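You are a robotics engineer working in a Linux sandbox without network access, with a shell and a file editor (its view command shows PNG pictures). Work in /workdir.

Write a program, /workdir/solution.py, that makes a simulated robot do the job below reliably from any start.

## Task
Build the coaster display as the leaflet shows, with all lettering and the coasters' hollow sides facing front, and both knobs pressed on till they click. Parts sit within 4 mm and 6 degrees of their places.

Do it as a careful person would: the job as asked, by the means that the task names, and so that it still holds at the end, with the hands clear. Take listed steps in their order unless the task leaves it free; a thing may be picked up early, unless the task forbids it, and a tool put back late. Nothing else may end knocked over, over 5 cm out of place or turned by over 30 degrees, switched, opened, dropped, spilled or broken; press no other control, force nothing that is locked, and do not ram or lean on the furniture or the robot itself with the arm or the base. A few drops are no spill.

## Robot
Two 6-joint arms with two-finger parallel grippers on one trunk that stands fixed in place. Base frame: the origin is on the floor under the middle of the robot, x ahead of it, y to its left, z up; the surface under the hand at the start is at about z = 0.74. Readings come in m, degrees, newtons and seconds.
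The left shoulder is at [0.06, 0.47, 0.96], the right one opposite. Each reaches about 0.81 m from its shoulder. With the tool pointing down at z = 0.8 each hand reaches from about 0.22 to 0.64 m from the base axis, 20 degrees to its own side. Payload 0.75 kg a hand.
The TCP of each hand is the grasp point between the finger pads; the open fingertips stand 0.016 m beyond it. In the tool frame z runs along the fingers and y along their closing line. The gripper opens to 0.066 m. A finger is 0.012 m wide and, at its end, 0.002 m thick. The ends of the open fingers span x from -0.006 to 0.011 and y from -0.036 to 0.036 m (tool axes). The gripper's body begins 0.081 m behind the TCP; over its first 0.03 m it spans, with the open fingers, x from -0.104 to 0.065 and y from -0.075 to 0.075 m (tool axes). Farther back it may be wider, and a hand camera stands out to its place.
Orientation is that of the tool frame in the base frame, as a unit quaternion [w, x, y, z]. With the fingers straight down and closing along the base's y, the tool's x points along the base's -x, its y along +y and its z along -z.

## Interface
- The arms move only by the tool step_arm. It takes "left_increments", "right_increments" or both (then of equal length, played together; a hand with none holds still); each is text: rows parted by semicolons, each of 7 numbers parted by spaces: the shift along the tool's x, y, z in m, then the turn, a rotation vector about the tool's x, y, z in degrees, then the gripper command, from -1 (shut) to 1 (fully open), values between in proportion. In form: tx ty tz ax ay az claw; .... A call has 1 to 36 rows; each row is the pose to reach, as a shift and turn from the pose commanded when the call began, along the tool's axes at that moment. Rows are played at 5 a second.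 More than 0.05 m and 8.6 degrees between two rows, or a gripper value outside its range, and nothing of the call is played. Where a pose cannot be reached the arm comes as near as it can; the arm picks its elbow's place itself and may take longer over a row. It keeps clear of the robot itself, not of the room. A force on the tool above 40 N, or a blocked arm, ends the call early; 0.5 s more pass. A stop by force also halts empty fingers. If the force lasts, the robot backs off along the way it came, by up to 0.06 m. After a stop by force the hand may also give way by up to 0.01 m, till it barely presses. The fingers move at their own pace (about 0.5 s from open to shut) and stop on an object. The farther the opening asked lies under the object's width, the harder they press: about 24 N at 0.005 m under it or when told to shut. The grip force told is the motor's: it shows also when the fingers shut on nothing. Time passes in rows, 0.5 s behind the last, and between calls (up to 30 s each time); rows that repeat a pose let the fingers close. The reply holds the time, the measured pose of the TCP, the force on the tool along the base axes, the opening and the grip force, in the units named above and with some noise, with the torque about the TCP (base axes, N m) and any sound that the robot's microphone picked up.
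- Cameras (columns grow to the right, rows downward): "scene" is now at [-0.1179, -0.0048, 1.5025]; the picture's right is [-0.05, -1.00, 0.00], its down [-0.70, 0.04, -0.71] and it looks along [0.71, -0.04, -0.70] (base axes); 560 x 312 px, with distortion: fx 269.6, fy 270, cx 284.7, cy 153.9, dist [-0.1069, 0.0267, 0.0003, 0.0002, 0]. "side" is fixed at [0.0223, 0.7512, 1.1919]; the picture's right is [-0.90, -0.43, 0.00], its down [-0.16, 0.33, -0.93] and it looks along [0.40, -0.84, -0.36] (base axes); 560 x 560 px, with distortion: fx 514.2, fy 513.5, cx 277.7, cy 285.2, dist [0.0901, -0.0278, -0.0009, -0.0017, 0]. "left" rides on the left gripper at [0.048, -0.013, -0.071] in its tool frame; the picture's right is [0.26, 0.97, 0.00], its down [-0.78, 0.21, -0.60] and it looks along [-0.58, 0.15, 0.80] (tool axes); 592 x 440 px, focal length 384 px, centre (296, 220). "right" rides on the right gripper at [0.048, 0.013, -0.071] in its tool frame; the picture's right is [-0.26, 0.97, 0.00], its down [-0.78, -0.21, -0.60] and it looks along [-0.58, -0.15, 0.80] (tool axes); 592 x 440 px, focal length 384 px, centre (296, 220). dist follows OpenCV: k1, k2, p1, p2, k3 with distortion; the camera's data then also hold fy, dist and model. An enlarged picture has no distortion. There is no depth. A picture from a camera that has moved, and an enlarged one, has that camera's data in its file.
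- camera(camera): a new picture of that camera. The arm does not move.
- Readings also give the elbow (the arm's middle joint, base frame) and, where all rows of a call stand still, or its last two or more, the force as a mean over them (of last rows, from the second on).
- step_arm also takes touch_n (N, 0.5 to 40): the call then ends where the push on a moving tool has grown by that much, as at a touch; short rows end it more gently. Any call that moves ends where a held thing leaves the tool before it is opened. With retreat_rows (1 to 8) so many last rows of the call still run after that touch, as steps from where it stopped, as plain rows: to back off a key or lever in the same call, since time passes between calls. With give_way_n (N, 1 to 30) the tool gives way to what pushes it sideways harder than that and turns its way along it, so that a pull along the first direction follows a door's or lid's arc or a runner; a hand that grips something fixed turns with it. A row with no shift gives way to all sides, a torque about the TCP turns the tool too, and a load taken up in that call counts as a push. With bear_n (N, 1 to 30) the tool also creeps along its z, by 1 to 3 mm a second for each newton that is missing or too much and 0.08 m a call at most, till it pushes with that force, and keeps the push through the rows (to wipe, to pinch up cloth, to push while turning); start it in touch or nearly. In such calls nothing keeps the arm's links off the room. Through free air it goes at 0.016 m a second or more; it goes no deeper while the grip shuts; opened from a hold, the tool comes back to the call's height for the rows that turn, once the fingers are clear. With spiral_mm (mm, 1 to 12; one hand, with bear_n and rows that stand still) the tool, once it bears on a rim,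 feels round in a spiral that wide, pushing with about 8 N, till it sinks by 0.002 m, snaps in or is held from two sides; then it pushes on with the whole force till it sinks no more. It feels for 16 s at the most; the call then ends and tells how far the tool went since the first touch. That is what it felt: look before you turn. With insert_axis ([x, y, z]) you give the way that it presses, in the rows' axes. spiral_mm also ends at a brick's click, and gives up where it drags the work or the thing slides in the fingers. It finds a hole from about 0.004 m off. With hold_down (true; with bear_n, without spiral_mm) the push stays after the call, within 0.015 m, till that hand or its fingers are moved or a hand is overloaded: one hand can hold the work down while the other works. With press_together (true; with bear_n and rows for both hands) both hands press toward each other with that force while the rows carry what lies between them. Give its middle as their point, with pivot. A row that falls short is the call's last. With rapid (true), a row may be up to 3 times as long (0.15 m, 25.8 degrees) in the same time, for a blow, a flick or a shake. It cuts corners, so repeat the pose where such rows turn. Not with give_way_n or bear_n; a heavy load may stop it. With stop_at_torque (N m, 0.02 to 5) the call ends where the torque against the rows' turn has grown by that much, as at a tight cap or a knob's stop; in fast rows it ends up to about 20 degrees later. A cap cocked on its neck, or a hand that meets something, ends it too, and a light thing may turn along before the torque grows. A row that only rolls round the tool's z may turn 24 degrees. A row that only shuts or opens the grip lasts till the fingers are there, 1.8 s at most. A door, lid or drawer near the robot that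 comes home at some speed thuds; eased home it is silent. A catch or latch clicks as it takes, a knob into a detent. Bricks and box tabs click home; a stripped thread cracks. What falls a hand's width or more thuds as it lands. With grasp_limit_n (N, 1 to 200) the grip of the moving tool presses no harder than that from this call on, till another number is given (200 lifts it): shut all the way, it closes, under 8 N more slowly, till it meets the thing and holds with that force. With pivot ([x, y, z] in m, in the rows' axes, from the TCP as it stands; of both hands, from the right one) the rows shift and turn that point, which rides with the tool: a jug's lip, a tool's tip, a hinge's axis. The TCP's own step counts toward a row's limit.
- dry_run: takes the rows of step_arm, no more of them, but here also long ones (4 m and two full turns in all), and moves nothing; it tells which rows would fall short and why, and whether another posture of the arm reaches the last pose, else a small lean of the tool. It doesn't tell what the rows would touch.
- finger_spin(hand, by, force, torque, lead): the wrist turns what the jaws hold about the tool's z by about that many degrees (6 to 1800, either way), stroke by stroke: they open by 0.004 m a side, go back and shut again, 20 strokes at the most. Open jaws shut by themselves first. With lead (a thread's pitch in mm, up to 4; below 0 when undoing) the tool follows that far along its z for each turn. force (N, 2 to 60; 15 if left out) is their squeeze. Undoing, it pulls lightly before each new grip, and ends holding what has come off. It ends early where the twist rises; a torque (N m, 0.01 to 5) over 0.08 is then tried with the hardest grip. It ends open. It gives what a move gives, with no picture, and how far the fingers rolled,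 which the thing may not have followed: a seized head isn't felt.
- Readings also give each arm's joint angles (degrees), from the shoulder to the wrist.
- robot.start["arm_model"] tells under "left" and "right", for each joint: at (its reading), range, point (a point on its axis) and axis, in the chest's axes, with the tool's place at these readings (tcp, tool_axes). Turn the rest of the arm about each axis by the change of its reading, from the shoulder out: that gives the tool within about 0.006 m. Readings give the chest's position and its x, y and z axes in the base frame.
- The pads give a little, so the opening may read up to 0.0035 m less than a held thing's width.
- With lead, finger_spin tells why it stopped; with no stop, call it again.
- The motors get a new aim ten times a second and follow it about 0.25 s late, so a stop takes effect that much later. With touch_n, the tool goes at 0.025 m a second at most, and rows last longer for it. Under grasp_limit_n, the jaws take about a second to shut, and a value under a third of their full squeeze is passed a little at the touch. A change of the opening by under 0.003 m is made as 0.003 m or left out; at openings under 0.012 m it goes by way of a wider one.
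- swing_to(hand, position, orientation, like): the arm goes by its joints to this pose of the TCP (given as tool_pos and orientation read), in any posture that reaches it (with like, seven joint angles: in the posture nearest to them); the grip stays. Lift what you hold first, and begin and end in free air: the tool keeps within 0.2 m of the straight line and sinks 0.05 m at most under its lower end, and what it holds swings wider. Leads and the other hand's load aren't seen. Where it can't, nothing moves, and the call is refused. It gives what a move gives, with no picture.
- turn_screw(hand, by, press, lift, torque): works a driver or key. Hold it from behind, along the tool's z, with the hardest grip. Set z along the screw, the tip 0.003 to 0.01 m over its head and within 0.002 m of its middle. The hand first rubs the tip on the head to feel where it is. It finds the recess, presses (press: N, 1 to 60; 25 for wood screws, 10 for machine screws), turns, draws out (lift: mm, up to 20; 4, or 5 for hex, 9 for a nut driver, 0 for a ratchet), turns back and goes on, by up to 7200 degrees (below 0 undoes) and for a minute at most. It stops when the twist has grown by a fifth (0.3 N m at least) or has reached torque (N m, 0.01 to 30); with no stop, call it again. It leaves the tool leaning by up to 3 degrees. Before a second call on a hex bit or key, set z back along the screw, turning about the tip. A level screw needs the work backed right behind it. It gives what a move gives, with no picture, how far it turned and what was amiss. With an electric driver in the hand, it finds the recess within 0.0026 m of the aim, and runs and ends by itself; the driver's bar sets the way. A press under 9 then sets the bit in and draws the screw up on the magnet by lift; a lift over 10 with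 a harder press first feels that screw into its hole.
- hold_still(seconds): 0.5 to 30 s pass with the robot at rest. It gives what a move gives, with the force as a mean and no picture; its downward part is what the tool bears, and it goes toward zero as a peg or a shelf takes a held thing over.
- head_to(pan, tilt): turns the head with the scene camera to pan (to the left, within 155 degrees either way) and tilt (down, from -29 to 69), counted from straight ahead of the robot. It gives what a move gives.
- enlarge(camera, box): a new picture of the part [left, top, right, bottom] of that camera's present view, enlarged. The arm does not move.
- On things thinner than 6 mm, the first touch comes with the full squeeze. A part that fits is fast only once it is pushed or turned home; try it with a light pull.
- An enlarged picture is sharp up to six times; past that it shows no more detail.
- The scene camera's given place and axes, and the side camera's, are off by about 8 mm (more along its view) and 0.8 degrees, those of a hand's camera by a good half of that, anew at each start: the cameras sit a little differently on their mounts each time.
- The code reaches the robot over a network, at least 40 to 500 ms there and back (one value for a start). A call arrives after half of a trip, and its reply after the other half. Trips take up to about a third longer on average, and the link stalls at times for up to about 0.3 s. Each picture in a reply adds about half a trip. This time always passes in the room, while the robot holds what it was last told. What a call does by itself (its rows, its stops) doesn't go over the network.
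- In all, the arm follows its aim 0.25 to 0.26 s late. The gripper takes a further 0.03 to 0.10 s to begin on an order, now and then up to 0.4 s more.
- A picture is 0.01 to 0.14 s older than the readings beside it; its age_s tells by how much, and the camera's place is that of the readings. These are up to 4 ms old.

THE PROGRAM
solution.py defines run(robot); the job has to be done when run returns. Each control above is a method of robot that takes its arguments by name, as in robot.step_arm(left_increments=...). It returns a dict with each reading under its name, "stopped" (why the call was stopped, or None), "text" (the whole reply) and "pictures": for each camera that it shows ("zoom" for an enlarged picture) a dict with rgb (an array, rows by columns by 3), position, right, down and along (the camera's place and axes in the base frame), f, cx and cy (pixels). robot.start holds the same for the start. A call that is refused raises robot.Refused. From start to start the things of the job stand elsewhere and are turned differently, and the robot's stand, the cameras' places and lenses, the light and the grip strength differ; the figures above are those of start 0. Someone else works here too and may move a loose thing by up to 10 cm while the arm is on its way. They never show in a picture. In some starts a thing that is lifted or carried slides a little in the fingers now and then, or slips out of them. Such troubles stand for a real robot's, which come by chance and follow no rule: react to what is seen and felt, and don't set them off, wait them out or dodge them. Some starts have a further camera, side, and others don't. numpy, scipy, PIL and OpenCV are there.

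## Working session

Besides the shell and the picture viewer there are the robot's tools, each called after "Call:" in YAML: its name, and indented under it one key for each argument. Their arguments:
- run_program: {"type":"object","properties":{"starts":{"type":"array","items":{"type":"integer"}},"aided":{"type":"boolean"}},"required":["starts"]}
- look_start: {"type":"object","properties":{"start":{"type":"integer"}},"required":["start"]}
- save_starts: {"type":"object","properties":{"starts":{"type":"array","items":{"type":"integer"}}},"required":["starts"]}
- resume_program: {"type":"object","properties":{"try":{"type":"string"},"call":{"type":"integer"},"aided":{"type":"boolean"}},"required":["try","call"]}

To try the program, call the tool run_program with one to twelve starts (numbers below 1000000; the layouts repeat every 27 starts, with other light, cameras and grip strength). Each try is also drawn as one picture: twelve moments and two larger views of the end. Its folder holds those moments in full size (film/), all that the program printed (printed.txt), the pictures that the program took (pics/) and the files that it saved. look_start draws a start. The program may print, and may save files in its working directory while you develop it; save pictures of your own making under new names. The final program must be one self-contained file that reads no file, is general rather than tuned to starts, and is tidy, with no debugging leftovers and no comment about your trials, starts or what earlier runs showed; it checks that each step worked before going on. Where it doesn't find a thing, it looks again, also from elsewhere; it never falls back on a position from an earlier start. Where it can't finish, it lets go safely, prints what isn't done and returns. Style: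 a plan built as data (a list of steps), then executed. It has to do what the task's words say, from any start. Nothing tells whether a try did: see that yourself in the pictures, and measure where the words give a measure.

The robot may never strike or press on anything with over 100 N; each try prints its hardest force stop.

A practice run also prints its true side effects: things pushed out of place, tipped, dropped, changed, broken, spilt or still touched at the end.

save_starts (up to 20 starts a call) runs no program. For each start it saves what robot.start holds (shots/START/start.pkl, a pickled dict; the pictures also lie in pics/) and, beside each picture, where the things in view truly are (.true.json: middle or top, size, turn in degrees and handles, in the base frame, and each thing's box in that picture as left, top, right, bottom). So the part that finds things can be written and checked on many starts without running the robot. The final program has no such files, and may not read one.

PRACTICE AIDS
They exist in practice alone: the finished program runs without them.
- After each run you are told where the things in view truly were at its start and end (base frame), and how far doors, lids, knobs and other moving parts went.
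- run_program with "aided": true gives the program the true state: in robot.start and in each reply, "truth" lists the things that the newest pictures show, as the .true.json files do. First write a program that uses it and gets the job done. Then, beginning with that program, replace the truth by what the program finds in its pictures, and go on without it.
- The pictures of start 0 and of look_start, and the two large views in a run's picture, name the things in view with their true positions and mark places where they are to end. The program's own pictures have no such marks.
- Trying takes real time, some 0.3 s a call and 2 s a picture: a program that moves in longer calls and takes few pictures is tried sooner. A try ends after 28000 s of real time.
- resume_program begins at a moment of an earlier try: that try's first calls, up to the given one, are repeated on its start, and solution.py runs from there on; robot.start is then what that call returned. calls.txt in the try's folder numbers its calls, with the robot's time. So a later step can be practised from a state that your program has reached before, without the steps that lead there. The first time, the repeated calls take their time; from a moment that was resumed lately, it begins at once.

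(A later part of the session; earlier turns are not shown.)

```bash
cd /workdir; cat src/30_vision.py src/50_bench.py
```

```text
# ---------------------------------------------------------------------------
# Vision: outlines of the solids, fitted to pictures
# ---------------------------------------------------------------------------

# Paint: its hue and how far that strays (degrees), then the ranges of its saturation,
# of its brightness, and of its brightness against that of its surroundings.
ANY = (0.0, 9.0)
PAINTS = {
    "purple": (275, 22, (0.22, 1.0), (0.15, 9), ANY),
    "blue": (220, 18, (0.30, 1.0), (0.15, 9), ANY),
    "green": (132, 20, (0.22, 1.0), (0.25, 9), ANY),
    "yellow": (53, 10, (0.22, 1.0), (0.30, 9), ANY),
    "orange": (24, 7, (0.42, 1.0), (0.30, 9), ANY),
    "red": (358, 9, (0.42, 1.0), (0.20, 9), ANY),
    "pink": (342, 16, (0.15, 0.55), (0.35, 9), ANY),
    "teal": (170, 18, (0.30, 1.0), (0.08, 0.7), ANY),
    "wood": (33, 9, (0.25, 0.80), (0.20, 9), ANY),
    "brass": (43, 10, (0.45, 1.0), (0.15, 9), ANY),
    "grey": (0, 180, (0.0, 0.22), (0.28, 0.8), (0, 1.05)),
    "stone": (0, 180, (0.0, 0.55), (0.55, 9), (0.98, 9)),
    "white": (0, 180, (0.0, 0.16), (0.60, 9), (1.0, 9)),
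    "black": (0, 180, (0.0, 0.40), (0.0, 0.45), (0, 0.88)),
    "hole": (0, 180, (0.0, 1.0), (0.0, 0.55), (0, 0.75)),
}


def within(value, low, high, soft):
    return np.clip(1 + np.minimum(value - low, high - value) / soft, 0, 1)


def white_of(rgb):
    """The colour of white in a picture that shows mostly table, board and walls."""
    pixels = cv2.blur(rgb.astype("f4"), (5, 5))[::3, ::3].reshape(-1, 3) + 1
    level = pixels.mean(1)
    bright = pixels[level > np.percentile(level, 55)]
    return np.median(bright / bright.mean(1, keepdims=True), 0) * np.percentile(level, 80)


def stated_pose(picture):
    u, _, v = np.linalg.svd(np.column_stack([picture[k] for k in ("right", "down", "along")]))
    T = pose(picture["position"])
    T[:3, :3] = u @ v
    return T


class View:
    """An undistorted picture and the pose T of its camera."""

    def __init__(self, picture, T, white):
        self.T = T
        self.image = (picture["rgb"] / white).astype("f4")
        self.focal = picture["f"]
        self.centre = np.array([picture["cx"], picture["cy"]]) - 0.5
        self.size = np.array(self.image.shape[1::-1])
        self.hsv = cv2.cvtColor(cv2.GaussianBlur(self.image, (0, 0), 0.8), cv2.COLOR_RGB2HSV)
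        self.relative = self.hsv[..., 2] / (cv2.blur(self.hsv[..., 2], (31, 31)) + 0.01)
        self.likenesses = {}
        self.q = self.covariance = None

    def project(self, points):
        local = (points - self.T[:3, 3]) @ self.T[:3, :3]
        depth = np.maximum(local[..., 2], 1e-3)
        return self.focal * local[..., :2] / depth[..., None] + self.centre, depth

    def shows(self, points):
        pixels, depth = self.project(points)
        return (depth > 0.02) & (pixels > 3).all(-1) & (pixels < self.size - 4).all(-1)

    def likeness(self, paint):
        """How much each pixel looks like the paint, from 0 to 1."""
        if paint not in self.likenesses:
            hue, stray, saturation, brightness, relative = PAINTS[paint]
            off = (self.hsv[..., 0] - hue + 180) % 360 - 180
            self.likenesses[paint] = (
                within(off, -stray, stray, stray * 0.7)
                * within(self.hsv[..., 1], *saturation, 0.1)
                * within(self.hsv[..., 2], *brightness, 0.1)
                * within(self.relative, *relative, 0.1)).astype("f4")
        return self.likenesses[paint]

    def blot(self, body):
        """Takes a body's paint out of the picture, so that it is not mistaken for its twin."""
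        outline = cv2.convexHull(self.project(body.points)[0].round().astype(np.int32))
        cv2.fillConvexPoly(self.likeness(body.shape.paint[0]), outline, 0)


def read_at(image, pixels):
    """Values at a table of pixel places; zero outside the picture."""
    return cv2.remap(image, pixels.astype("f4"), None, cv2.INTER_LINEAR)


class Outline:
    """Points along those edges of a body that a view should show."""

    def __init__(self, view, body, scene=(), gap=5):
        self.view, self.body = view, body
        shape, eye = body.shape, view.T[:3, 3]
        sight = carry(inv(body.T), eye[None]) - (shape.a + shape.b) / 2
        facing, other = ((unit(sight) * face).sum(1) for face in (shape.face, shape.other))
        edges = np.flatnonzero(((facing > 0) != (other > 0)) | (shape.mark & (facing > 0.2)))
        along = (shape.b - shape.a)[edges]
        length = norm(np.cross(along, unit(sight[edges]))) / np.maximum(norm(sight[edges]), 0.1)
        ends = np.cumsum(np.minimum(length * view.focal / gap, 200))
        marks = np.arange(0.5, ends[-1])
        index = np.searchsorted(ends, marks)
        starts = np.r_[0, ends[:-1]][index]
        share = (marks - starts) / (ends[index] - starts)
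        points = shape.a[edges[index]] + share[:, None] * along[index]
        seen = view.shows(carry(body.T, points))
        seen[seen] = ~hidden(eye, carry(body.T, points[seen]), {body, *scene})
        self.share_seen = seen.mean() if len(seen) else 0.0
        self.points, index = points[seen], index[seen]
        self.paint = shape.paint[edges[index]]
        pixels = self.pixels(body.T)
        tangent = self.pixels(body.T, unit(along[index]) * 1e-4) - pixels
        outward = self.pixels(body.T, shape.out[edges[index]] * 1e-4) - pixels
        normal = unit(tangent[:, ::-1] * [1, -1])
        self.normals = normal * np.sign((normal * outward).sum(1, keepdims=True))

    def __len__(self):
        return len(self.points)

    def pixels(self, T, offset=0.0):
        return self.view.project(carry(T, self.points + offset))[0]

    def likeness(self, pixels):
        """How like its own paint each point is, at a table of places (rows x points)."""
        values = np.zeros(pixels.shape[:2], "f4")
        for paint in set(self.paint):
            mine = self.paint == paint
            values[:, mine] = read_at(self.view.likeness(paint), pixels[:, mine])
        return values

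    def contrast(self, poses, width):
        """For each pose of the body, the sum of paint inside less paint outside the outline."""
        sums = []
        for first in range(0, len(poses), 2000):
            pixels = self.pixels(poses[first:first + 2000])
            inside = self.likeness(pixels - width * self.normals)
            sums.append((inside * (1 - 0.8 * self.likeness(pixels + width * self.normals))).sum(1))
        return np.concatenate(sums)

    def edges(self, reach):
        """Offset (px) of the likeliest edge along each normal, and a weight for it."""
        view, normals = self.view, self.normals
        steps = span(reach + 5, 0.5)
        pixels = self.pixels(self.body.T) + steps[:, None, None] * normals
        colours = sum(read_at(view.image, pixels + side * normals[:, ::-1] * [1, -1])
                      for side in (-1.2, 0, 1.2)) / 3
        slope = norm(gaussian_filter1d(colours, 1.6, axis=0, order=1))
        paint = self.likeness(pixels)
        inside = np.maximum(np.roll(paint, 4, 0), np.roll(paint, 7, 0))
        outside = np.minimum(np.roll(paint, -4, 0), np.roll(paint, -7, 0))
        before, after = np.roll(slope, 1, 0), np.roll(slope, -1, 0)
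        weight = ((slope > before) & (slope >= after)) * np.clip(slope / 0.03 - 0.2, 0, 1)
        weight *= inside * (1 - 0.8 * outside) * (abs(steps) <= reach)[:, None]
        nearness = np.exp(-(steps / reach) ** 2)[:, None]
        best = (weight * nearness * slope ** 0.3).argmax(0), np.arange(len(self))
        curve = np.minimum(before[best] - 2 * slope[best] + after[best], -1e-9)
        fine = np.clip(0.25 * (before[best] - after[best]) / curve, -0.5, 0.5)
        return steps[best[0]] + fine, weight[best]

    def gradient(self):
        """The points in the world, and how a shift of each moves it along its normal (px/m)."""
        world = carry(self.body.T, self.points)
        local = carry(inv(self.view.T), world)
        sideways = (self.normals * local[:, :2]).sum(1) / local[:, 2]
        gradient = np.column_stack([self.normals, -sideways]) * self.view.focal / local[:, 2:]
        return world, gradient @ self.view.T[:3, :3].T


def outlines(views, bodies, scene, gap=5):
    found = (Outline(view, body, scene, gap) for view in views for body in bodies)
    return [outline for outline in found if len(outline) >= 4]


class Free:
    """An unknown motion that some views and bodies share, with its spread (mm, degrees)."""

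    def __init__(self, members, frame, shift, turn):
        self.members, self.frame = list(members), frame.copy()
        self.spread = np.r_[np.ones(3) * shift * MM, np.ones(3) * turn * DEG] + 1e-7
        self.moved = np.zeros(6)

    def move(self, step):
        motion = self.frame @ untwist(step) @ inv(self.frame)
        for member in self.members:
            member.T = motion @ member.T
        self.moved += step

    def columns(self, world, gradient):
        axes = self.frame[:3, :3]
        return np.hstack([gradient @ axes, np.cross(world - self.frame[:3, 3], gradient) @ axes])


def fit(views, bodies, scene, frees, reach=8):
    """Moves the frees till the bodies' outlines lie on the edges in the views.

    Returns the covariance of the frees' motions.
    """
    prior = np.concatenate([free.spread for free in frees]) ** -2.0
    for turn, reach in enumerate(np.geomspace(reach, 2.5, 6)):
        if turn % 3 == 0:
            lines = outlines(views, bodies, scene)
        rows, offsets, weights = [np.zeros((0, len(prior)))], [[]], [[]]
        for line in lines:
            world, gradient = line.gradient()
            offset, weight = line.edges(reach * max(1, np.median(norm(gradient)) * MM / 3))
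            rows.append(np.hstack([
                free.columns(world, gradient)
                * ((line.body in free.members) - (line.view in free.members)) for free in frees]))
            noise = 0.5 ** 2 + (0.3 * MM * norm(gradient)) ** 2
            offsets.append(offset)
            weights.append(weight / noise * min(1, 30 / len(line)))
        J, offset, weight = np.vstack(rows), np.concatenate(offsets), np.concatenate(weights)
        pull = prior * np.concatenate([free.moved for free in frees])
        step = np.zeros(len(prior))
        for softness in (1.0, 0.5, 0.3, 0.3):
            trust = weight / (1 + ((offset - J @ step) / (softness * reach)) ** 2) ** 2
            information = J.T @ (J * trust[:, None]) + np.diag(prior)
            step = np.linalg.solve(information, J.T @ (trust * offset) - pull)
        for free, part in zip(frees, step.reshape(-1, 6)):
            free.move(part)
    return inv(information)


def agreement(views, body, scene):
    """The share of a body's visible outline that lies on edges of its paint."""
    good = count = 0
    for line in outlines(views, [body], scene, 3):
        slack = 1.0 + 0.7 * MM * norm(line.gradient()[1])
        offset, weight = line.edges(slack.max() + 1)
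        good += (np.minimum(2 * weight, 1) * (abs(offset) < slack)).sum()
        count += len(line)
    return good / max(count, 8)


def sweep(views, bodies, scene, motions, width=2.0):
    """The best of some motions (in the world) for bodies that move together, and its score."""
    lines = outlines(views, bodies, scene, 6)
    score = sum(line.contrast(motions @ line.body.T, width) for line in lines) + np.zeros(len(motions))
    return motions[score.argmax()], score.max() / max(8, sum(map(len, lines)))


def flat_motions(centre, reach, step, turn=0.0, turn_step=1.0):
    """Level shifts (mm) and turns (degrees) about a point."""
    table = grid(span(reach[0], step), span(reach[1], step), span(turn, turn_step))
    return pose(centre + table * [MM, MM, 0], table * Z * DEG) @ pose(-centre)


# ---------------------------------------------------------------------------
# The model of the bench, and how it is kept up to date
# ---------------------------------------------------------------------------

class Bench:
    """All things on the table, and the cameras that watch them."""

    def __init__(self, machine):
        self.machine, self.arms = machine, machine.arms
        self.things = {}
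        self.lens = self.head = self.white = self.table = None

    def __getitem__(self, name):
        return self.things[name]

    def add(self, name, kind, shape, T):
        self.things[name] = Body(shape, T, name, kind, self.things.get("board"))
        return self.things[name]

    def scene(self):
        """Everything that can hide something, with held parts where their hands are."""
        for arm in self.arms:
            if arm.held:
                arm.held.T = arm.tool() @ arm.in_hand
        return [*self.things.values(), *(body for arm in self.arms for body in arm.bodies())]

    # Pictures

    def turn_head(self, pan, tilt):
        self.machine.call("head_to", pan=pan, tilt=tilt)
        self.lens = self.machine.call("camera", camera="scene")["pictures"]["scene"]
        self.head = stated_pose(self.lens)

    def zoom(self, points, margin=0.025):
        """An enlarged picture of the head camera that takes in these points."""
        lens = self.lens
        local = carry(inv(self.head), points)
        rays = local[:, :2] / local[:, 2:]
        squared = np.minimum((rays * rays).sum(1, keepdims=True), 1.5)
        k1, k2 = lens.get("dist", (0, 0))[:2]
        pixels = lens["f"] * rays * (1 + k1 * squared + k2 * squared ** 2) + [lens["cx"], lens["cy"]]
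        size = np.array(lens["rgb"].shape[1::-1])
        extent = np.ptp(pixels, axis=0) + 2 * margin * lens["f"] / local[:, 2].mean()
        half = size * np.clip((extent / size).max(), 1 / 6, 1) / 2
        middle = np.clip((pixels.min(0) + pixels.max(0)) / 2, half, size - half)
        box = [int(round(value)) for value in (*(middle - half), *(middle + half))]
        picture = self.machine.call("enlarge", camera="scene", box=box)["pictures"]["zoom"]
        if self.white is None:
            self.white = white_of(picture["rgb"])
        return View(picture, self.head, self.white)

    def hand_view(self, arm):
        picture = self.machine.call("camera", camera=arm.side)["pictures"][arm.side]
        arm.read_picture(picture)
        if arm.white is None:
            arm.white = white_of(picture["rgb"])
        return View(picture, arm.tool() @ arm.mount, arm.white)

    def overview(self):
        """Enlarged pictures that cover the board and the table beside it."""
        board = self["board"].T
        return [self.zoom(carry(board, block((x - 90, x + 90), (y - 160, y + 160), (0, 50)) * MM))
                for x in (-90, 100) for y in (-300, 0, 300)]

    # Finding things

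    def search(self, views, body, centre, reach, turn, bodies=None):
        """Finds an upright body within reach (mm) and turn (degrees) of a place; gives its score."""
        others = [other for other in self.scene() if other.kind == ""]
        start, results = body.T, []
        for yaw in span(turn, 12):
            body.T = pose(np.r_[centre[:2], start[2, 3]], Z * (heading(start) + yaw * DEG))
            motions = flat_motions(body.T[:3, 3], reach, 5, min(turn, 4.5), 3)
            motion, score = sweep(views, [body], others, motions)
            results.append((score, motion @ body.T))
        score, body.T = max(results, key=lambda result: result[0])
        motion, score = sweep(views, [body], others,
                              flat_motions(body.T[:3, 3], (8, 8), 1.5, min(turn, 3), 0.5))
        body.T = motion @ body.T
        return score

    def survey(self):
        """Finds the board and all parts, and calibrates the head camera on them."""
        top = TABLE_TOP / MM + BOARD_THICKNESS
        board = self.add("board", "board", BOARD, at(450, 0, top))
        wide = [self.zoom(block((200, 720), (-560, 560), (top, top + 60)) * MM)]
        if self.search(wide, board, board.T[:3, 3], (140, 160), 12) < 0.2:
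            raise Failed("the work board is not in sight")
        fit(wide, [board], self.scene(), [Free([board], board.T, (20, 20, 0), (0, 0, 2)),
                                          Free(wide, self.head, 8, 0.8)], 6)
        self.head = wide[0].T
        views = self.overview()
        self.name_racked_parts(views)
        wide = [self.zoom(board.points, 0.05)]
        for name, shape, height in (("riser", RISER, 0), ("sign", SIGN, 0)):
            body = self.add(name, name, shape, board.T @ at(z=height))
            self.search(wide, body, board.middle, (200, 130), 24)
        self.find_plinth(wide)
        self.find_knobs(wide)
        for reach in (10, 5):
            self.adjust(views, [Free(views, self.head, 8, 0.8)], reach)
            self.head = views[0].T
        self.read_sign(views)
        self.table = Body(SURROUNDINGS, board.T)
        return views

    def is_loose(self, body):
        """Whether a thing merely stands on something, where anyone may move it."""
        if body.kind == "knob":
            return body.base is not None and body.base.kind != "post"
        return body.kind in ("plinth", "riser", "sign") and body.base in (self["board"], self.table)

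    def follow(self, body):
        """Looks for a loose thing around its place in the model; tells whether it has been moved."""
        before, riders = body.T, self.pile(body)[1:]
        views = [self.zoom(body.points, 0.12)]
        scene = self.scene()
        for twin in self.things.values():
            if twin.kind == body.kind == "knob" and twin is not body:
                views[0].blot(twin)
        staying = sweep(views, [body], scene, flat_motions(body.middle, (4, 4), 1))[1]
        moved = self.search(views, body, before[:3, 3], (115, 115), 36 * (body.kind != "knob"))
        print('   follow', body.name, '%.2f %.2f' % (staying, moved), mmdeg(inv(before) @ body.T))
        if moved < 0.3 or moved < staying or norm(body.points - carry(before, body.shape.points)).max() < 7 * MM:
            body.T = before
            return False
        fit(views, [body], scene, [self.play_of(body)])
        for rider in riders:
            rider.T = body.T @ inv(before) @ rider.T
        return True

    def review(self):
        """Brings the whole model up to date, with the hands out of the way."""
        for body in self.things.values():
            if self.is_loose(body):
                self.follow(body)
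        views = self.overview()
        self.adjust(views, [], 8)
        return views

    def adjust(self, views, frees, reach):
        """Fits all resting things, and the given frees, to the views."""
        board, *parts = self.things.values()
        frees = [*frees, Free([board, *parts], board.T, (10, 10, 0), (0, 0, 1)), *map(self.play_of, parts)]
        return fit(views, self.things.values(), self.scene(), frees, reach)

    def look(self, arm, part, goal=None, reach=8):
        """Corrects the arm, the part that it handles and the bench, from two fresh pictures.

        Returns how well the part's outline then agrees with them.
        """
        view = self.hand_view(arm)
        if arm.held:
            arm.square_held()
        scene = self.scene()
        points = part.points if goal is None else np.vstack([part.points, carry(goal, part.shape.points)])
        views = [view, self.zoom(points)]
        frees = [Free([arm, view] + [arm.held] * bool(arm.held), arm.tool(), 1, 0.2),
                 Free(self.pile(self["board"]), self["board"].T, (1.5, 1.5, 0), (0, 0, 0.2)),
                 Free(self.pile(self["plinth"]), self["plinth"].T, (1, 1, 0.1), (0.02, 0.02, 0.2)),
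                 self.play_in_hand(arm) if part is arm.held else self.play_of(part)]
        if part.kind == "knob":
            frees += [self.play_of(self[f"post {number}"]) for number in (1, 2)]
        fit(views, self.things.values(), scene, frees, reach)
        seen = agreement(views, part, scene)
        if part is arm.held:
            if seen < 0.88:
                seen = self.find_in_hand(arm, views, scene, seen)
            arm.in_hand = inv(arm.tool()) @ part.T
        return seen

    def find_in_hand(self, arm, views, scene, seen):
        """Tries whether the held part has slid or turned between the pads; gives its agreement."""
        part, tool = arm.held, arm.tool()
        turns = [0] if part.kind == "coaster" else span(24, 3) * DEG
        slides = untwist(grid(span(18, 3) * MM, [0], span(18, 3) * MM, [0], turns, [0]))
        swept = sweep(views, [part], scene, tool @ slides @ inv(tool), 3)[0]
        options = [(seen + 0.07, part.T)]
        for part.T in np.array([swept, at(z=-14), at(z=-7), at(z=7)]) @ part.T:
            fit(views, [part], scene, [self.play_in_hand(arm)], 10)
            options.append((agreement(views, part, scene), part.T))
        part.T = max(options, key=lambda option: option[0])[1]
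        if part.T is not options[0][1]: print('slide', part.name, np.array([o[0] for o in options]), mmdeg(inv(options[0][1]) @ part.T))
        return agreement(views, part, scene)

    def play_in_hand(self, arm):
        """How far a held part may be from where the model has it: most of all along the pads."""
        part, tool = arm.held, arm.tool()
        frame = shifted(part.T, tool[:3, 3] - part.T[:3, 3])
        closing = abs(tool[:3, 1] @ frame[:3, :3])
        return Free([part], frame, 2 - 1.6 * closing, (1 + 3 * closing) * (1 - KINDS[part.kind].axis))

    def pile(self, body):
        """A body and all that rests on it."""
        return [body] + [upper for other in self.things.values() if other.base is body
                         for upper in self.pile(other)]

    def play_of(self, body):
        """How far a resting body may be from where the model has it."""
        shift, turn = {
            "coaster": ((1, 2, 0.3), (0, 1, 0.5)), "tile": ((1, 1, 0.3), (0.2, 2, 1)),
            "post": ((0.7, 0.7, 0.3), (1, 1, 0)), "knob": ((5, 5, 0), 0),
            "plinth": ((5, 5, 0.2), (0.02, 0.02, 2))}.get(body.kind, ((5, 5, 0), (0, 0, 2)))
        return Free([body], body.T, shift, turn)

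    def name_racked_parts(self, views):
        """Tells by their paint which coaster and which tile stands in which slot."""
        board = self["board"].T
        for kind, shape_of, paints, slots in (("coaster", coaster_shape, COLOURS, COASTER_RACK),
                                              ("tile", tile_shape, ("black", "white"), TILE_RACK)):
            parts = [self.add(f"{paint} {kind}", kind, shape_of(paint), board @ slot)
                     for paint, slot in zip(paints, slots)]
            scores = np.zeros((len(slots), len(slots)))
            for place, stand_in in enumerate(parts):
                for line in outlines(views, [stand_in], self.scene()):
                    pixels = (line.pixels(stand_in.T) - 6 * line.normals)[None]
                    scores[:, place] += [read_at(line.view.likeness(p), pixels).sum() for p in paints]
            order = max(itertools.permutations(range(len(slots))),
                        key=lambda order: scores[range(len(slots)), order].sum())
            for part, place in zip(parts, order):
                part.T = board @ slots[place]
        for number, slot in enumerate(POST_STAND, 1):
            self.add(f"post {number}", "post", POST, board @ slot)

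    def read_sign(self, views):
        """Turns the sign's model round if its lettering is not on the side toward the robot."""
        sign = self["sign"]
        face = carry(sign.T, grid([-10], span(110, 1), np.arange(12, 29)) * MM)
        levels = []
        for view in views:
            seen = face[view.shows(face) & ~hidden(view.T[:3, 3], face, self.scene())]
            if len(seen):
                levels.extend(read_at(view.image.min(2), view.project(seen)[0][None])[0])
        dark, light = np.percentile(levels, (15, 90))
        if light < 1.6 * dark + 0.03:
            sign.T = sign.T @ at(yaw=180)

    def find_plinth(self, views):
        board, results = self["board"], []
        plinth = self.add("plinth", "plinth", PLINTH, board.T)
        for yaw in (0, 180):
            plinth.T = board.T @ at(z=PLINTH_HEIGHT, yaw=yaw)
            results.append((self.search(views, plinth, (board.T @ at(60))[:3, 3], (160, 90), 12),
                            plinth.T))
        plinth.T = max(results, key=lambda result: result[0])[1]

    def find_knobs(self, views):
        board = self["board"]
        for number in (1, 2):
            knob = self.add(f"knob {number}", "knob", KNOB, board.T)
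            self.search(views, knob, (board.T @ at(0, 330))[:3, 3], (150, 200), 0)
            for view in views:
                view.blot(knob)
        first, second = self["knob 1"], self["knob 2"]
        first.T, second.T = sorted((first.T, second.T), key=lambda T: T[1, 3])
```

```bash
cd /workdir; cat src/40_arm.py src/60_paths.py
```

```text
# ---------------------------------------------------------------------------
# The arms
# ---------------------------------------------------------------------------

ELBOW_OFFSET, LINK, HAND_LENGTH = 0.0595, 0.3, 0.2
JOINT_STEPS = np.array([[0, 0, 0], [0, 0, 0], [ELBOW_OFFSET, 0, LINK],
                        [0, 0, LINK], [0, 0, 0], [0, 0, HAND_LENGTH]])
JOINT_AXES = np.array([Z, Y, Y, Z, Y, Z])
JOINT_LOW = np.array([-100, -80, 24, -165, 12, -168]) * DEG
JOINT_HIGH = np.array([120, 66, 160, 165, 120, 168]) * DEG
JOINT_STIFFNESS = np.array([67, 250, 230, 63, 160, 31])                # N m per radian
FULL_OPENING = 0.066
LEVEL_JOINTS = np.array([1, 0, 0, 0, 0, 1], bool)
HOME = np.array([0, -31, 112, 0, 99, 0]) * DEG

FINGER = np.vstack([block((-4.5, 9.5), (-1, 3), (17, 17.5)), block((-22, 23), (3, 25), (-36, -35)),
                    block((-29, 29), (4, 28), (-58, -48)), block((-20, 20), (5, 28), (-75, -74))])
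FINGERS = [Shape([(None, FINGER * [1, side, 1])]) for side in (1, -1)]
PALM = Shape([(None, block((-22, 32), (-78, 78), (-101, -76))),
              (None, block((-41, 20), (-31, 31), (-215, -98))),
              (None, block((-112, -39), (-24, 24), (-140, -94))),
              (None, block((30, 68), (-28, 28), (-98, -83)))])
FOREARM = Shape([(None, block((-36, 36), (-36, 36), (-330, 0)))])
# Balls (x, y, z, radius) that fill a finger and the rest of the hand.
FINGER_BALLS = np.array([
    (x + side * (width - radius), y, z, radius) for side in (-1, 0, 1)
    for x, width, y, z, radius in [
        (2.5, 6, 1, 15, 1), (2.5, 7.5, 2.3, 10, 1.8), (2, 9.5, 3.7, 4, 2.8), (2, 12, 5.7, -4, 4.2),
        (1, 15, 8, -14, 6), (1, 19, 11, -26, 8), (0, 24, 14, -40, 10), (0, 28, 15, -54, 11),
        (0, 20, 16, -68, 11)]]) * MM
PALM_BALLS = np.array(
    [(x, y, -87, 14) for x in (-8, 18) for y in span(66, 16.5)]
    + [(-14, 0, -116, 34), (-88, 0, -117, 30), (-55, 0, -125, 22), (53, 8, -82, 16),
       (53, -8, -82, 16), (0, 0, -160, 34), (0, 0, -200, 34)]) * MM


def joint_frames(q):
    """Frames of the six joints seen from the shoulder; the last one is the tool's."""
    steps = pose(JOINT_STEPS, JOINT_AXES * q[..., None])
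    for joint in range(1, 6):
        steps[..., joint, :, :] = steps[..., joint - 1, :, :] @ steps[..., joint, :, :]
    return steps


def forward(q):
    return joint_frames(q)[..., 5, :, :]


def inverse(T):
    """Joint angles for tool poses seen from the shoulder; the elbow's is 0 if out of reach."""
    x, y, z = np.moveaxis(T[..., :3, 3] - HAND_LENGTH * T[..., :3, 2], -1, 0)
    upper, crook = np.hypot(ELBOW_OFFSET, LINK), np.arctan2(ELBOW_OFFSET, LINK)
    cosine = (x * x + y * y + z * z - upper ** 2 - LINK ** 2) / (2 * upper * LINK)
    bend = np.arccos(np.clip(cosine, -1, 1))
    yaw = np.arctan2(y, x)
    lift = (np.arctan2(np.hypot(x, y), z) - crook
            - np.arctan2(LINK * np.sin(bend), upper + LINK * np.cos(bend)))
    forearm = pose(turn=yaw[..., None] * Z) @ pose(turn=(lift + bend + crook)[..., None] * Y)
    W = inv(forearm) @ T
    return np.stack([yaw, lift, np.where(cosine > 1, 0, bend + crook),
                     np.arctan2(W[..., 1, 2], W[..., 0, 2]), np.arccos(np.clip(W[..., 2, 2], -1, 1)),
                     np.arctan2(W[..., 2, 1], -W[..., 2, 0])], -1)


def jacobian(q):
    frames = joint_frames(q)
    axes = np.einsum("jab,jb->ja", frames[:, :3, :3], JOINT_AXES)
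    return np.hstack([np.cross(axes, frames[5, :3, 3] - frames[:, :3, 3]), axes]).T


def joint_room(q):
    """The angle by which the nearest joint is short of the end of its useful range."""
    return np.minimum(q - JOINT_LOW, JOINT_HIGH - q).min(-1)


def shoulder_load(q):
    """The arm's weight on the shoulder's lifting joint: about 1 when it is stretched out."""
    outward = joint_frames(q * [0, 1, 1, 1, 1, 1])[..., 0, 3]
    return (outward @ [0, 0, 1, 0, 1, 0.4])[..., None]


def sag(q):
    """By how much the joints hang behind their aims, friction apart."""
    return ([0, 0, 0.55, 0, 0, 0] + shoulder_load(q) * [0, 1.27, 0, 0, 0, 0]) * DEG


def sticking(q):
    """By how much more an aim must lead before its joint moves."""
    return ([0.3, 0.27, 0.25, 0.13, 0.2, 0.3] + shoulder_load(q) * [0, 0.47, 0, 0, 0, 0]) * DEG


class Arm:
    """One arm: its readings, its calibration and what it holds."""

    def __init__(self, side, start):
        sign = SIDES[side]
        self.side = side
        self.signs = np.array([-sign, 1, 1, -sign, 1, -sign])
        self.shoulder = pose([0.06, 0.47 * sign, 0.96])
        self.held = self.hold = self.in_hand = self.white = None
        self.read(start)
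        self.stated_mount = (at(yaw=-14.87 * sign) @ pose([0.0497, 0, -0.071], -36.66 * DEG * Y)
                             @ at(yaw=90))
        self.set_errors(np.zeros(18))
        self.aim = self.q.copy()
        self.stuck, self.lead = np.zeros(6), -sag(self.q)
        self.gap = FULL_OPENING

    def read(self, reply):
        """Takes the readings; the tool's place refines the rounded joint angles."""
        q = np.delete(reply[self.side + "_joint angles"], 2) * DEG * self.signs
        miss = reply[self.side + "_tool_pos"] - (self.shoulder @ forward(q))[:3, 3]
        J = jacobian(q)[:3]
        self.q = q + J.T @ np.linalg.solve(J @ J.T + 0.01 * np.eye(3), miss)
        self.opening = reply[self.side + "_opening"]
        self.force = np.array(reply[self.side + "_wrist_force"])

    def read_picture(self, picture):
        """Takes the joint angles from the stated place of the hand camera, which is fresher."""
        q = inverse(inv(self.shoulder) @ stated_pose(picture) @ inv(self.stated_mount))
        if abs(q - self.q).max() < 3 * DEG:
            self.q = q

    def set_errors(self, errors):
        """The joints' zero errors, then the shoulder's and the camera's misplacements."""
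        self.errors, self.zero = errors, errors[:6]
        self.T = self.shoulder @ untwist(errors[6:12])
        self.mount = self.stated_mount @ untwist(errors[12:])

    def tool(self, q=None):
        return self.T @ forward((self.q if q is None else q) + self.zero)

    def solve(self, T):
        return inverse(inv(self.T) @ T) - self.zero

    def square_held(self):
        """The pads centre and square a held part, so it can be off its hold only along them."""
        self.in_hand = untwist(twist(self.in_hand @ self.hold) * [1, 0, 1, 0, 1, 0]) @ inv(self.hold)

    def calibrate(self, views):
        """Fits the arm's errors to views of its camera, whose poses have been measured."""
        floor = np.diag(np.repeat([0.3 * MM, 0.06 * DEG], 3) ** 2)
        angles, cameras = np.array([view.q for view in views]), np.array([view.T for view in views])
        scales = inv(np.linalg.cholesky([view.covariance + floor for view in views]))
        spread = np.r_[np.full(6, 2 * DEG), np.repeat([12 * MM, DEG, 5 * MM, 0.5 * DEG], 3)]

        def misses(errors):
            self.set_errors(errors * spread)
            off = twist(inv(cameras) @ self.tool(angles) @ self.mount)
            return np.r_[np.einsum("nab,nb->na", scales, off).ravel(), errors]

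        best = least_squares(misses, self.errors / spread, loss="soft_l1", f_scale=2, ftol=1e-4)
        self.set_errors(best.x * spread)

    def bodies(self):
        """The hand and forearm as bodies that hide things and stand in the way."""
        frames = self.T @ joint_frames(self.q + self.zero)
        fingers = [Body(shape, frames[5] @ pose(Y * side * self.opening / 2))
                   for shape, side in zip(FINGERS, (1, -1))]
        return fingers + [Body(PALM, frames[5]), Body(FOREARM, frames[3])]

    def balls(self, q, opening):
        """Centres and radii of balls that fill the hand and forearm, for rows of joint angles."""
        frames = self.T @ joint_frames(q + self.zero)
        finger = FINGER_BALLS + [0, opening / 2, 0, 0]
        hand = np.vstack([finger, finger * [1, -1, 1, 1], PALM_BALLS])
        forearm = np.outer(np.linspace(-0.3, -0.04, 7), Z)
        centres = np.hstack([carry(frames[:, 5], hand[:, :3]), carry(frames[:, 3], forearm)])
        return centres, np.r_[hand[:, 3], np.full(7, 38 * MM)]

    def yielding(self, force):
        """How far the aim must lead the joints for the tool to push with this force."""
        return jacobian(self.q)[:3].T @ (force @ self.T[:3, :3]) / JOINT_STIFFNESS

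    def rows(self, aims):
        """The text of step_arm's rows for these joint aims, which become the last ones given."""
        steps = twist(inv(forward(self.aim)) @ forward(aims)) / np.repeat([1, DEG], 3)
        for aim, band in zip(aims, sticking(aims)):
            self.stuck = np.clip(self.stuck + (aim - self.aim) / band, -1, 1)
            self.aim = aim.copy()
        claw = np.clip(2 * self.gap / FULL_OPENING - 1, -1, 1)
        return "; ".join(" ".join(f"{value:.6f}" for value in (*step, claw)) for step in steps)


def paced(paths, pace):
    """Cuts paths of joint angles, played together, into rows no longer than pace."""
    corners = np.arange(len(paths[0]))
    fine = np.linspace(0, corners[-1], 24 * corners[-1] + 1)

    def along(path, places):
        return np.column_stack([np.interp(places, corners, joint) for joint in np.transpose(path)])

    cost = 1e-9
    for path in paths:
        q = along(path, fine)
        steps = twist(inv(forward(q[:-1])) @ forward(q[1:]))
        turn = np.maximum(norm(steps[:, 3:]), abs(np.diff(q, axis=0)).max(1))
        cost = np.maximum(cost, np.maximum(norm(steps[:, :3]) / pace, turn / min(7 * DEG, 4 * pace)))
    total = np.r_[0, np.cumsum(cost)]
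    places = np.interp(np.linspace(0, total[-1], int(total[-1]) + 2)[1:], total, fine)
    return [along(path, places) for path in paths]


class Machine:
    """The link to the robot, and the arms' elementary moves."""

    def __init__(self, robot):
        self.robot = robot
        self.arms = [Arm(side, robot.start) for side in SIDES]
        self.clicked = False

    def call(self, control, **arguments):
        try:
            reply = getattr(self.robot, control)(**arguments)
        except self.robot.Refused as refusal:
            raise Failed(f"{control} was refused: {refusal}") from refusal
        if "left_tool_pos" in reply:
            for arm in self.arms:
                arm.read(reply)
        sounds = reply["text"].lower().partition("heard:")[2].split("\n")[0]
        self.clicked |= "snap" in sounds or "click" in sounds
        return reply

    def swing(self, arm, q):
        """Goes to joint angles by swing_to, after which the arm's aim is known exactly."""
        T = arm.shoulder @ forward(q)
        quaternion = np.roll(Rotation.from_matrix(T[:3, :3]).as_quat(), 1)
        self.call("swing_to", hand=arm.side, position=T[:3, 3].tolist(),
                  orientation=quaternion.tolist(), like=np.insert(q * arm.signs / DEG, 2, 0).tolist())
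        arm.aim = q.copy()

    def play(self, ways, pace=0.04, rest=1):
        """Leads each arm's aim through the joint angles given for it."""
        paths = paced([[arm.aim, *way] for arm, way in ways.items()], pace)
        paths = [np.vstack([path] + [path[-1]] * rest) for path in paths]
        for first in range(0, len(paths[0]), 36):
            self.send({arm: path[first:first + 36] for arm, path in zip(ways, paths)})

    def send(self, rows):
        reply = self.call("step_arm", **{arm.side + "_increments": arm.rows(aims) for arm, aims in rows.items()})
        if reply["stopped"]:
            for arm in rows:
                arm.aim = arm.q - sag(arm.q)
            raise Failed(f"the move was stopped: {reply['stopped']}")

    def grip(self, arms, gap):
        """Opens or shuts the fingers to a gap; 0 grips."""
        for arm in arms:
            arm.gap = gap
        self.play({arm: [arm.aim] for arm in arms}, rest=3)

    def steer(self, arm, way, pace):
        """Moves the joints along a way, with the aim leading by what friction and sag take."""
        way = np.array(way)
        if joint_room(way).min() < -6 * DEG or abs(np.diff([arm.q, *way], axis=0)).max() > 1:
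            raise Failed(f"the {arm.side} arm cannot reach that far")
        change = way[-1] - arm.q
        turning = (abs(change) > 0.08 * DEG) * (np.sign(change) - arm.stuck)
        self.play({arm: way + arm.aim - arm.q + turning * sticking(arm.q)}, pace)
        arm.lead = arm.aim - arm.q

    def glide(self, arm, T, pace=0.012):
        """Moves the tool straight to T."""
        count = 2 + int(norm((T - arm.tool())[:3, 3]) / 0.015)
        self.steer(arm, arm.solve(between(arm.tool(), T, np.arange(1, count + 1) / count)), pace)

    def lift(self, arm, height):
        """Raises the tool straight up, and makes sure that it has got there."""
        goal = shifted(arm.tool(), Z * height)
        for _ in range(3):
            self.glide(arm, goal, 0.005)
            if (goal - arm.tool())[2, 3] < 7 * MM:
                return
        raise Failed(f"the {arm.side} hand does not rise")

    def creep(self, arm, T, learning=0.2):
        """Goes on a short way from a glide, precisely.

        The joints that bear weight keep their lead, which is learnt slowly, as they move in jerks.
        The others get a brief push and are then left at ease.
        """
        goal = arm.solve(T)
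        end = goal + arm.lead * ~LEVEL_JOINTS
        wanted = abs(goal - arm.q) > 0.13 * sticking(goal) * [1, 1, 1, 1, 1, 4]
        pushed = end + 0.8 * sticking(goal) * np.sign(goal - arm.q) * wanted
        ramp = np.where(LEVEL_JOINTS, pushed, np.linspace(arm.aim, end, 4)[1:])
        self.send({arm: np.vstack([ramp, end])})
        arm.lead = arm.lead + learning * (goal - arm.q)

    def push(self, arm, T, forces, pace=0.006):
        """Aims at T and adds these forces, one after the other."""
        self.play({arm: [arm.solve(T) + arm.lead * ~LEVEL_JOINTS + arm.yielding(force)
                         for force in forces]}, pace)

    def relax(self, arms):
        """Takes the lead out of the aims, so that the hands push on nothing."""
        self.play({arm: [arm.q - sag(arm.q)] for arm in arms}, 0.005, rest=2)


# ---------------------------------------------------------------------------
# Clear paths
# ---------------------------------------------------------------------------

ROBOT_PLATE = Shape([(None, block((-300, 205), (-650, 650), (700, 840)))])
SURROUNDINGS = Shape([(None, block((-220, 600), (-800, 800), (-60, -BOARD_THICKNESS))),
                      (None, block((245, 450), (-330, 330), (-BOARD_THICKNESS, 280)))])


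def skin(shape, spacing=0.008):
    """Points all over the edges of a shape."""
    counts = (norm(shape.b - shape.a) / spacing).astype(int) + 2
    points = np.vstack([np.linspace(a, b, n) for a, b, n in zip(shape.a, shape.b, counts)])
    return points[np.unique((points / spacing * 1.5).round(), axis=0, return_index=True)[1]]


class Space:
    """Where one arm, and what it holds, may be."""

    def __init__(self, bench, arm, ignore=(), opening=None, alone=False):
        self.arm = arm
        self.opening = arm.opening if opening is None else opening
        self.load = np.zeros((0, 3))
        if arm.held and not alone:
            self.load, ignore = carry(arm.in_hand, skin(arm.held.shape)), (arm.held, *ignore)
        bench.scene()
        self.obstacles = [body for body in bench.things.values() if body not in ignore]
        self.obstacles += [Body(ROBOT_PLATE, np.eye(4)), bench.table]
        if not alone:
            self.obstacles += [body for other in bench.arms if other is not arm for body in other.bodies()]

    def gaps(self, q):
        """The least gap to anything, for each row of joint angles."""
        centres, radii = self.arm.balls(q, self.opening)
        centres = np.hstack([centres, carry(self.arm.tool(q), self.load)])
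        return clearance(centres, np.r_[radii, np.zeros(len(self.load))], self.obstacles)

    def route(self, goal, margin=0.03):
        """Joint angles that lead from where the arm is to the goal, clear of everything."""
        start = self.arm.q
        ends = self.arm.tool(np.array([start, goal]))[:, :3, 3]
        end_gaps = self.gaps(np.array([start, goal]))

        def clear(a, b):
            q = paced([[a, b]], 0.012)[0]
            away = norm(self.arm.tool(q)[:, None, :3, 3] - ends)
            wanted = np.minimum(margin, (end_gaps - 0.3 * abs(end_gaps) - 1 * MM + 0.2 * away).min(1))
            return all((self.gaps(q[part]) >= wanted[part]).all()
                       for part in (slice(3, None, 6), slice(None)) if len(q[part]))

        def escapes(q):
            """Ways out of an end, straight up or back, each as a list that starts at the end."""
            tool = self.arm.tool(q)
            outs = self.arm.solve(np.array([shifted(tool @ at(z=-back), Z * up * MM) for back, up in (
                (0, 40), (0, 90), (0, 150), (50, 0), (50, 70), (100, 0))]))
            return [[q]] + [[q, out] for out in outs
                            if joint_room(out) > 0 and abs(out - q).max() < 1 and clear(q, out)]

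        def length(way):
            return norm(np.diff(way, axis=0)).sum()

        if clear(start, goal):
            return [goal]
        trees = [escapes(start), escapes(goal)]
        for first, last in sorted(itertools.product(*trees), key=lambda two: length(two[0] + two[1][::-1])):
            if clear(first[-1], last[-1]):
                return first[1:] + last[::-1]
        random = np.random.default_rng(0)
        for turn in range(1200):
            sample = random.uniform(JOINT_LOW, JOINT_HIGH)
            sample += random.uniform(0, 0.8) * (random.choice([start, goal, HOME]) - sample)
            branch = min(trees[turn % 2], key=lambda way: norm(way[-1] - sample))
            node = branch[-1] + (sample - branch[-1]) * min(1, 0.6 / norm(sample - branch[-1]))
            if clear(branch[-1], node):
                trees[turn % 2].append(branch + [node])
                other = min(trees[1 - turn % 2], key=lambda way: norm(way[-1] - node))
                if clear(node, other[-1]):
                    way = (branch + [node] + other[::-1])[::-1 if turn % 2 else 1]
                    for index in range(len(way) - 2, 0, -1):
                        if clear(way[index - 1], way[index + 1]):
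                            del way[index]
                    return way[1:]
        print('goal', goal.tolist(), end_gaps)
        raise Failed(f"the {self.arm.side} arm has no clear way")


def travel(bench, arm, goal):
    """Takes an arm to these joint angles by a clear way."""
    arm.set_errors(arm.errors)
    pace = 0.03 if arm.held else 0.045
    way = paced([[arm.q, *Space(bench, arm).route(goal)]], 0.8 * pace)[0]
    rising = (np.diff([arm.q, *way], axis=0) < 0) * [0, 1, 0, 0, 0, 0]
    bench.machine.play({arm: way - sag(way) - rising * sticking(way)}, pace)


def viewpoints(bench, arm, count):
    """Joint angles, unlike one another, from which the hand camera sees the plinth."""
    random = np.random.default_rng(1)
    side, plinth = SIDES[arm.side], bench["plinth"]
    target = plinth.middle + random.uniform(-1, 1, (3000, 3)) * [0.05, 0.08, 0] + Y * side * 0.05
    eye = random.uniform([0.26, -0.05, 0.96], [0.58, 0.36, 1.12], (3000, 3)) * [1, side, 1]
    along = unit(target - eye)
    right = unit(np.cross(random.normal(size=(3000, 3)), along))
    cameras = pose(eye)
    cameras[:, :3, :3] = np.stack([right, np.cross(along, right), along], -1)
    q = arm.solve(cameras @ pose(turn=-X * 12 * DEG) @ inv(arm.mount))
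    q = q[(joint_room(q) > 5 * DEG) & (arm.tool(q)[:, 2, 2] < -0.25)]
    q = q[Space(bench, arm).gaps(q) > 0.039]
    weights = np.array([3, 2, 2, 1, 1.5, 0.7])
    chosen = [q[norm((q - arm.q) * weights).argmin()]]
    while len(chosen) < count:
        chosen.append(q[norm((q[:, None] - chosen) * weights).min(1).argmax()])
    tour = [chosen.pop(0)]
    while chosen:
        tour.append(chosen.pop(norm(np.array(chosen) - tour[-1]).argmin()))
    return tour


def sight_bench(bench, arm):
    """Views of the bench from many postures of an arm, which is calibrated roughly on the way."""
    things, shots = list(bench.things.values()), []
    for q in viewpoints(bench, arm, 12):
        travel(bench, arm, q)
        view = bench.hand_view(arm)
        reach = 9 if len(shots) < 3 else 3
        turns = grid(span(reach, 0.5), span(reach, 0.5), span(reach * 0.7, 2)) * DEG
        motion, _ = sweep([view], things, bench.scene(), view.T @ pose(turn=turns) @ inv(view.T), 3)
        view.T = inv(motion) @ view.T
        for pixels in (14, 6):
            covariance = fit([view], things, bench.scene(), [Free([view], view.T, 15, 3)], pixels)
        if agreement([view], bench["plinth"], bench.scene()) > 0.45:
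            view.covariance, view.q = covariance, arm.q
            shots.append(view)
            arm.calibrate(shots)
    travel(bench, arm, HOME)
    if len(shots) < 6:
        raise Failed(f"the {arm.side} hand camera did not see the bench well enough")
    return shots


def calibrate(bench):
    """Finds the errors of the arms and of the head camera, in one fit to many pictures."""
    shots = {arm: sight_bench(bench, arm) for arm in bench.arms}
    views, overview = [view for some in shots.values() for view in some], bench.overview()
    for reach in (5, 4):
        frees = [Free([view], view.T, 5, 1) for view in views] + [Free(overview, overview[0].T, 5, 0.5)]
        bench.adjust(views + overview, frees, reach)
    bench.head = overview[0].T
    for arm in bench.arms:
        arm.calibrate(shots[arm])
```

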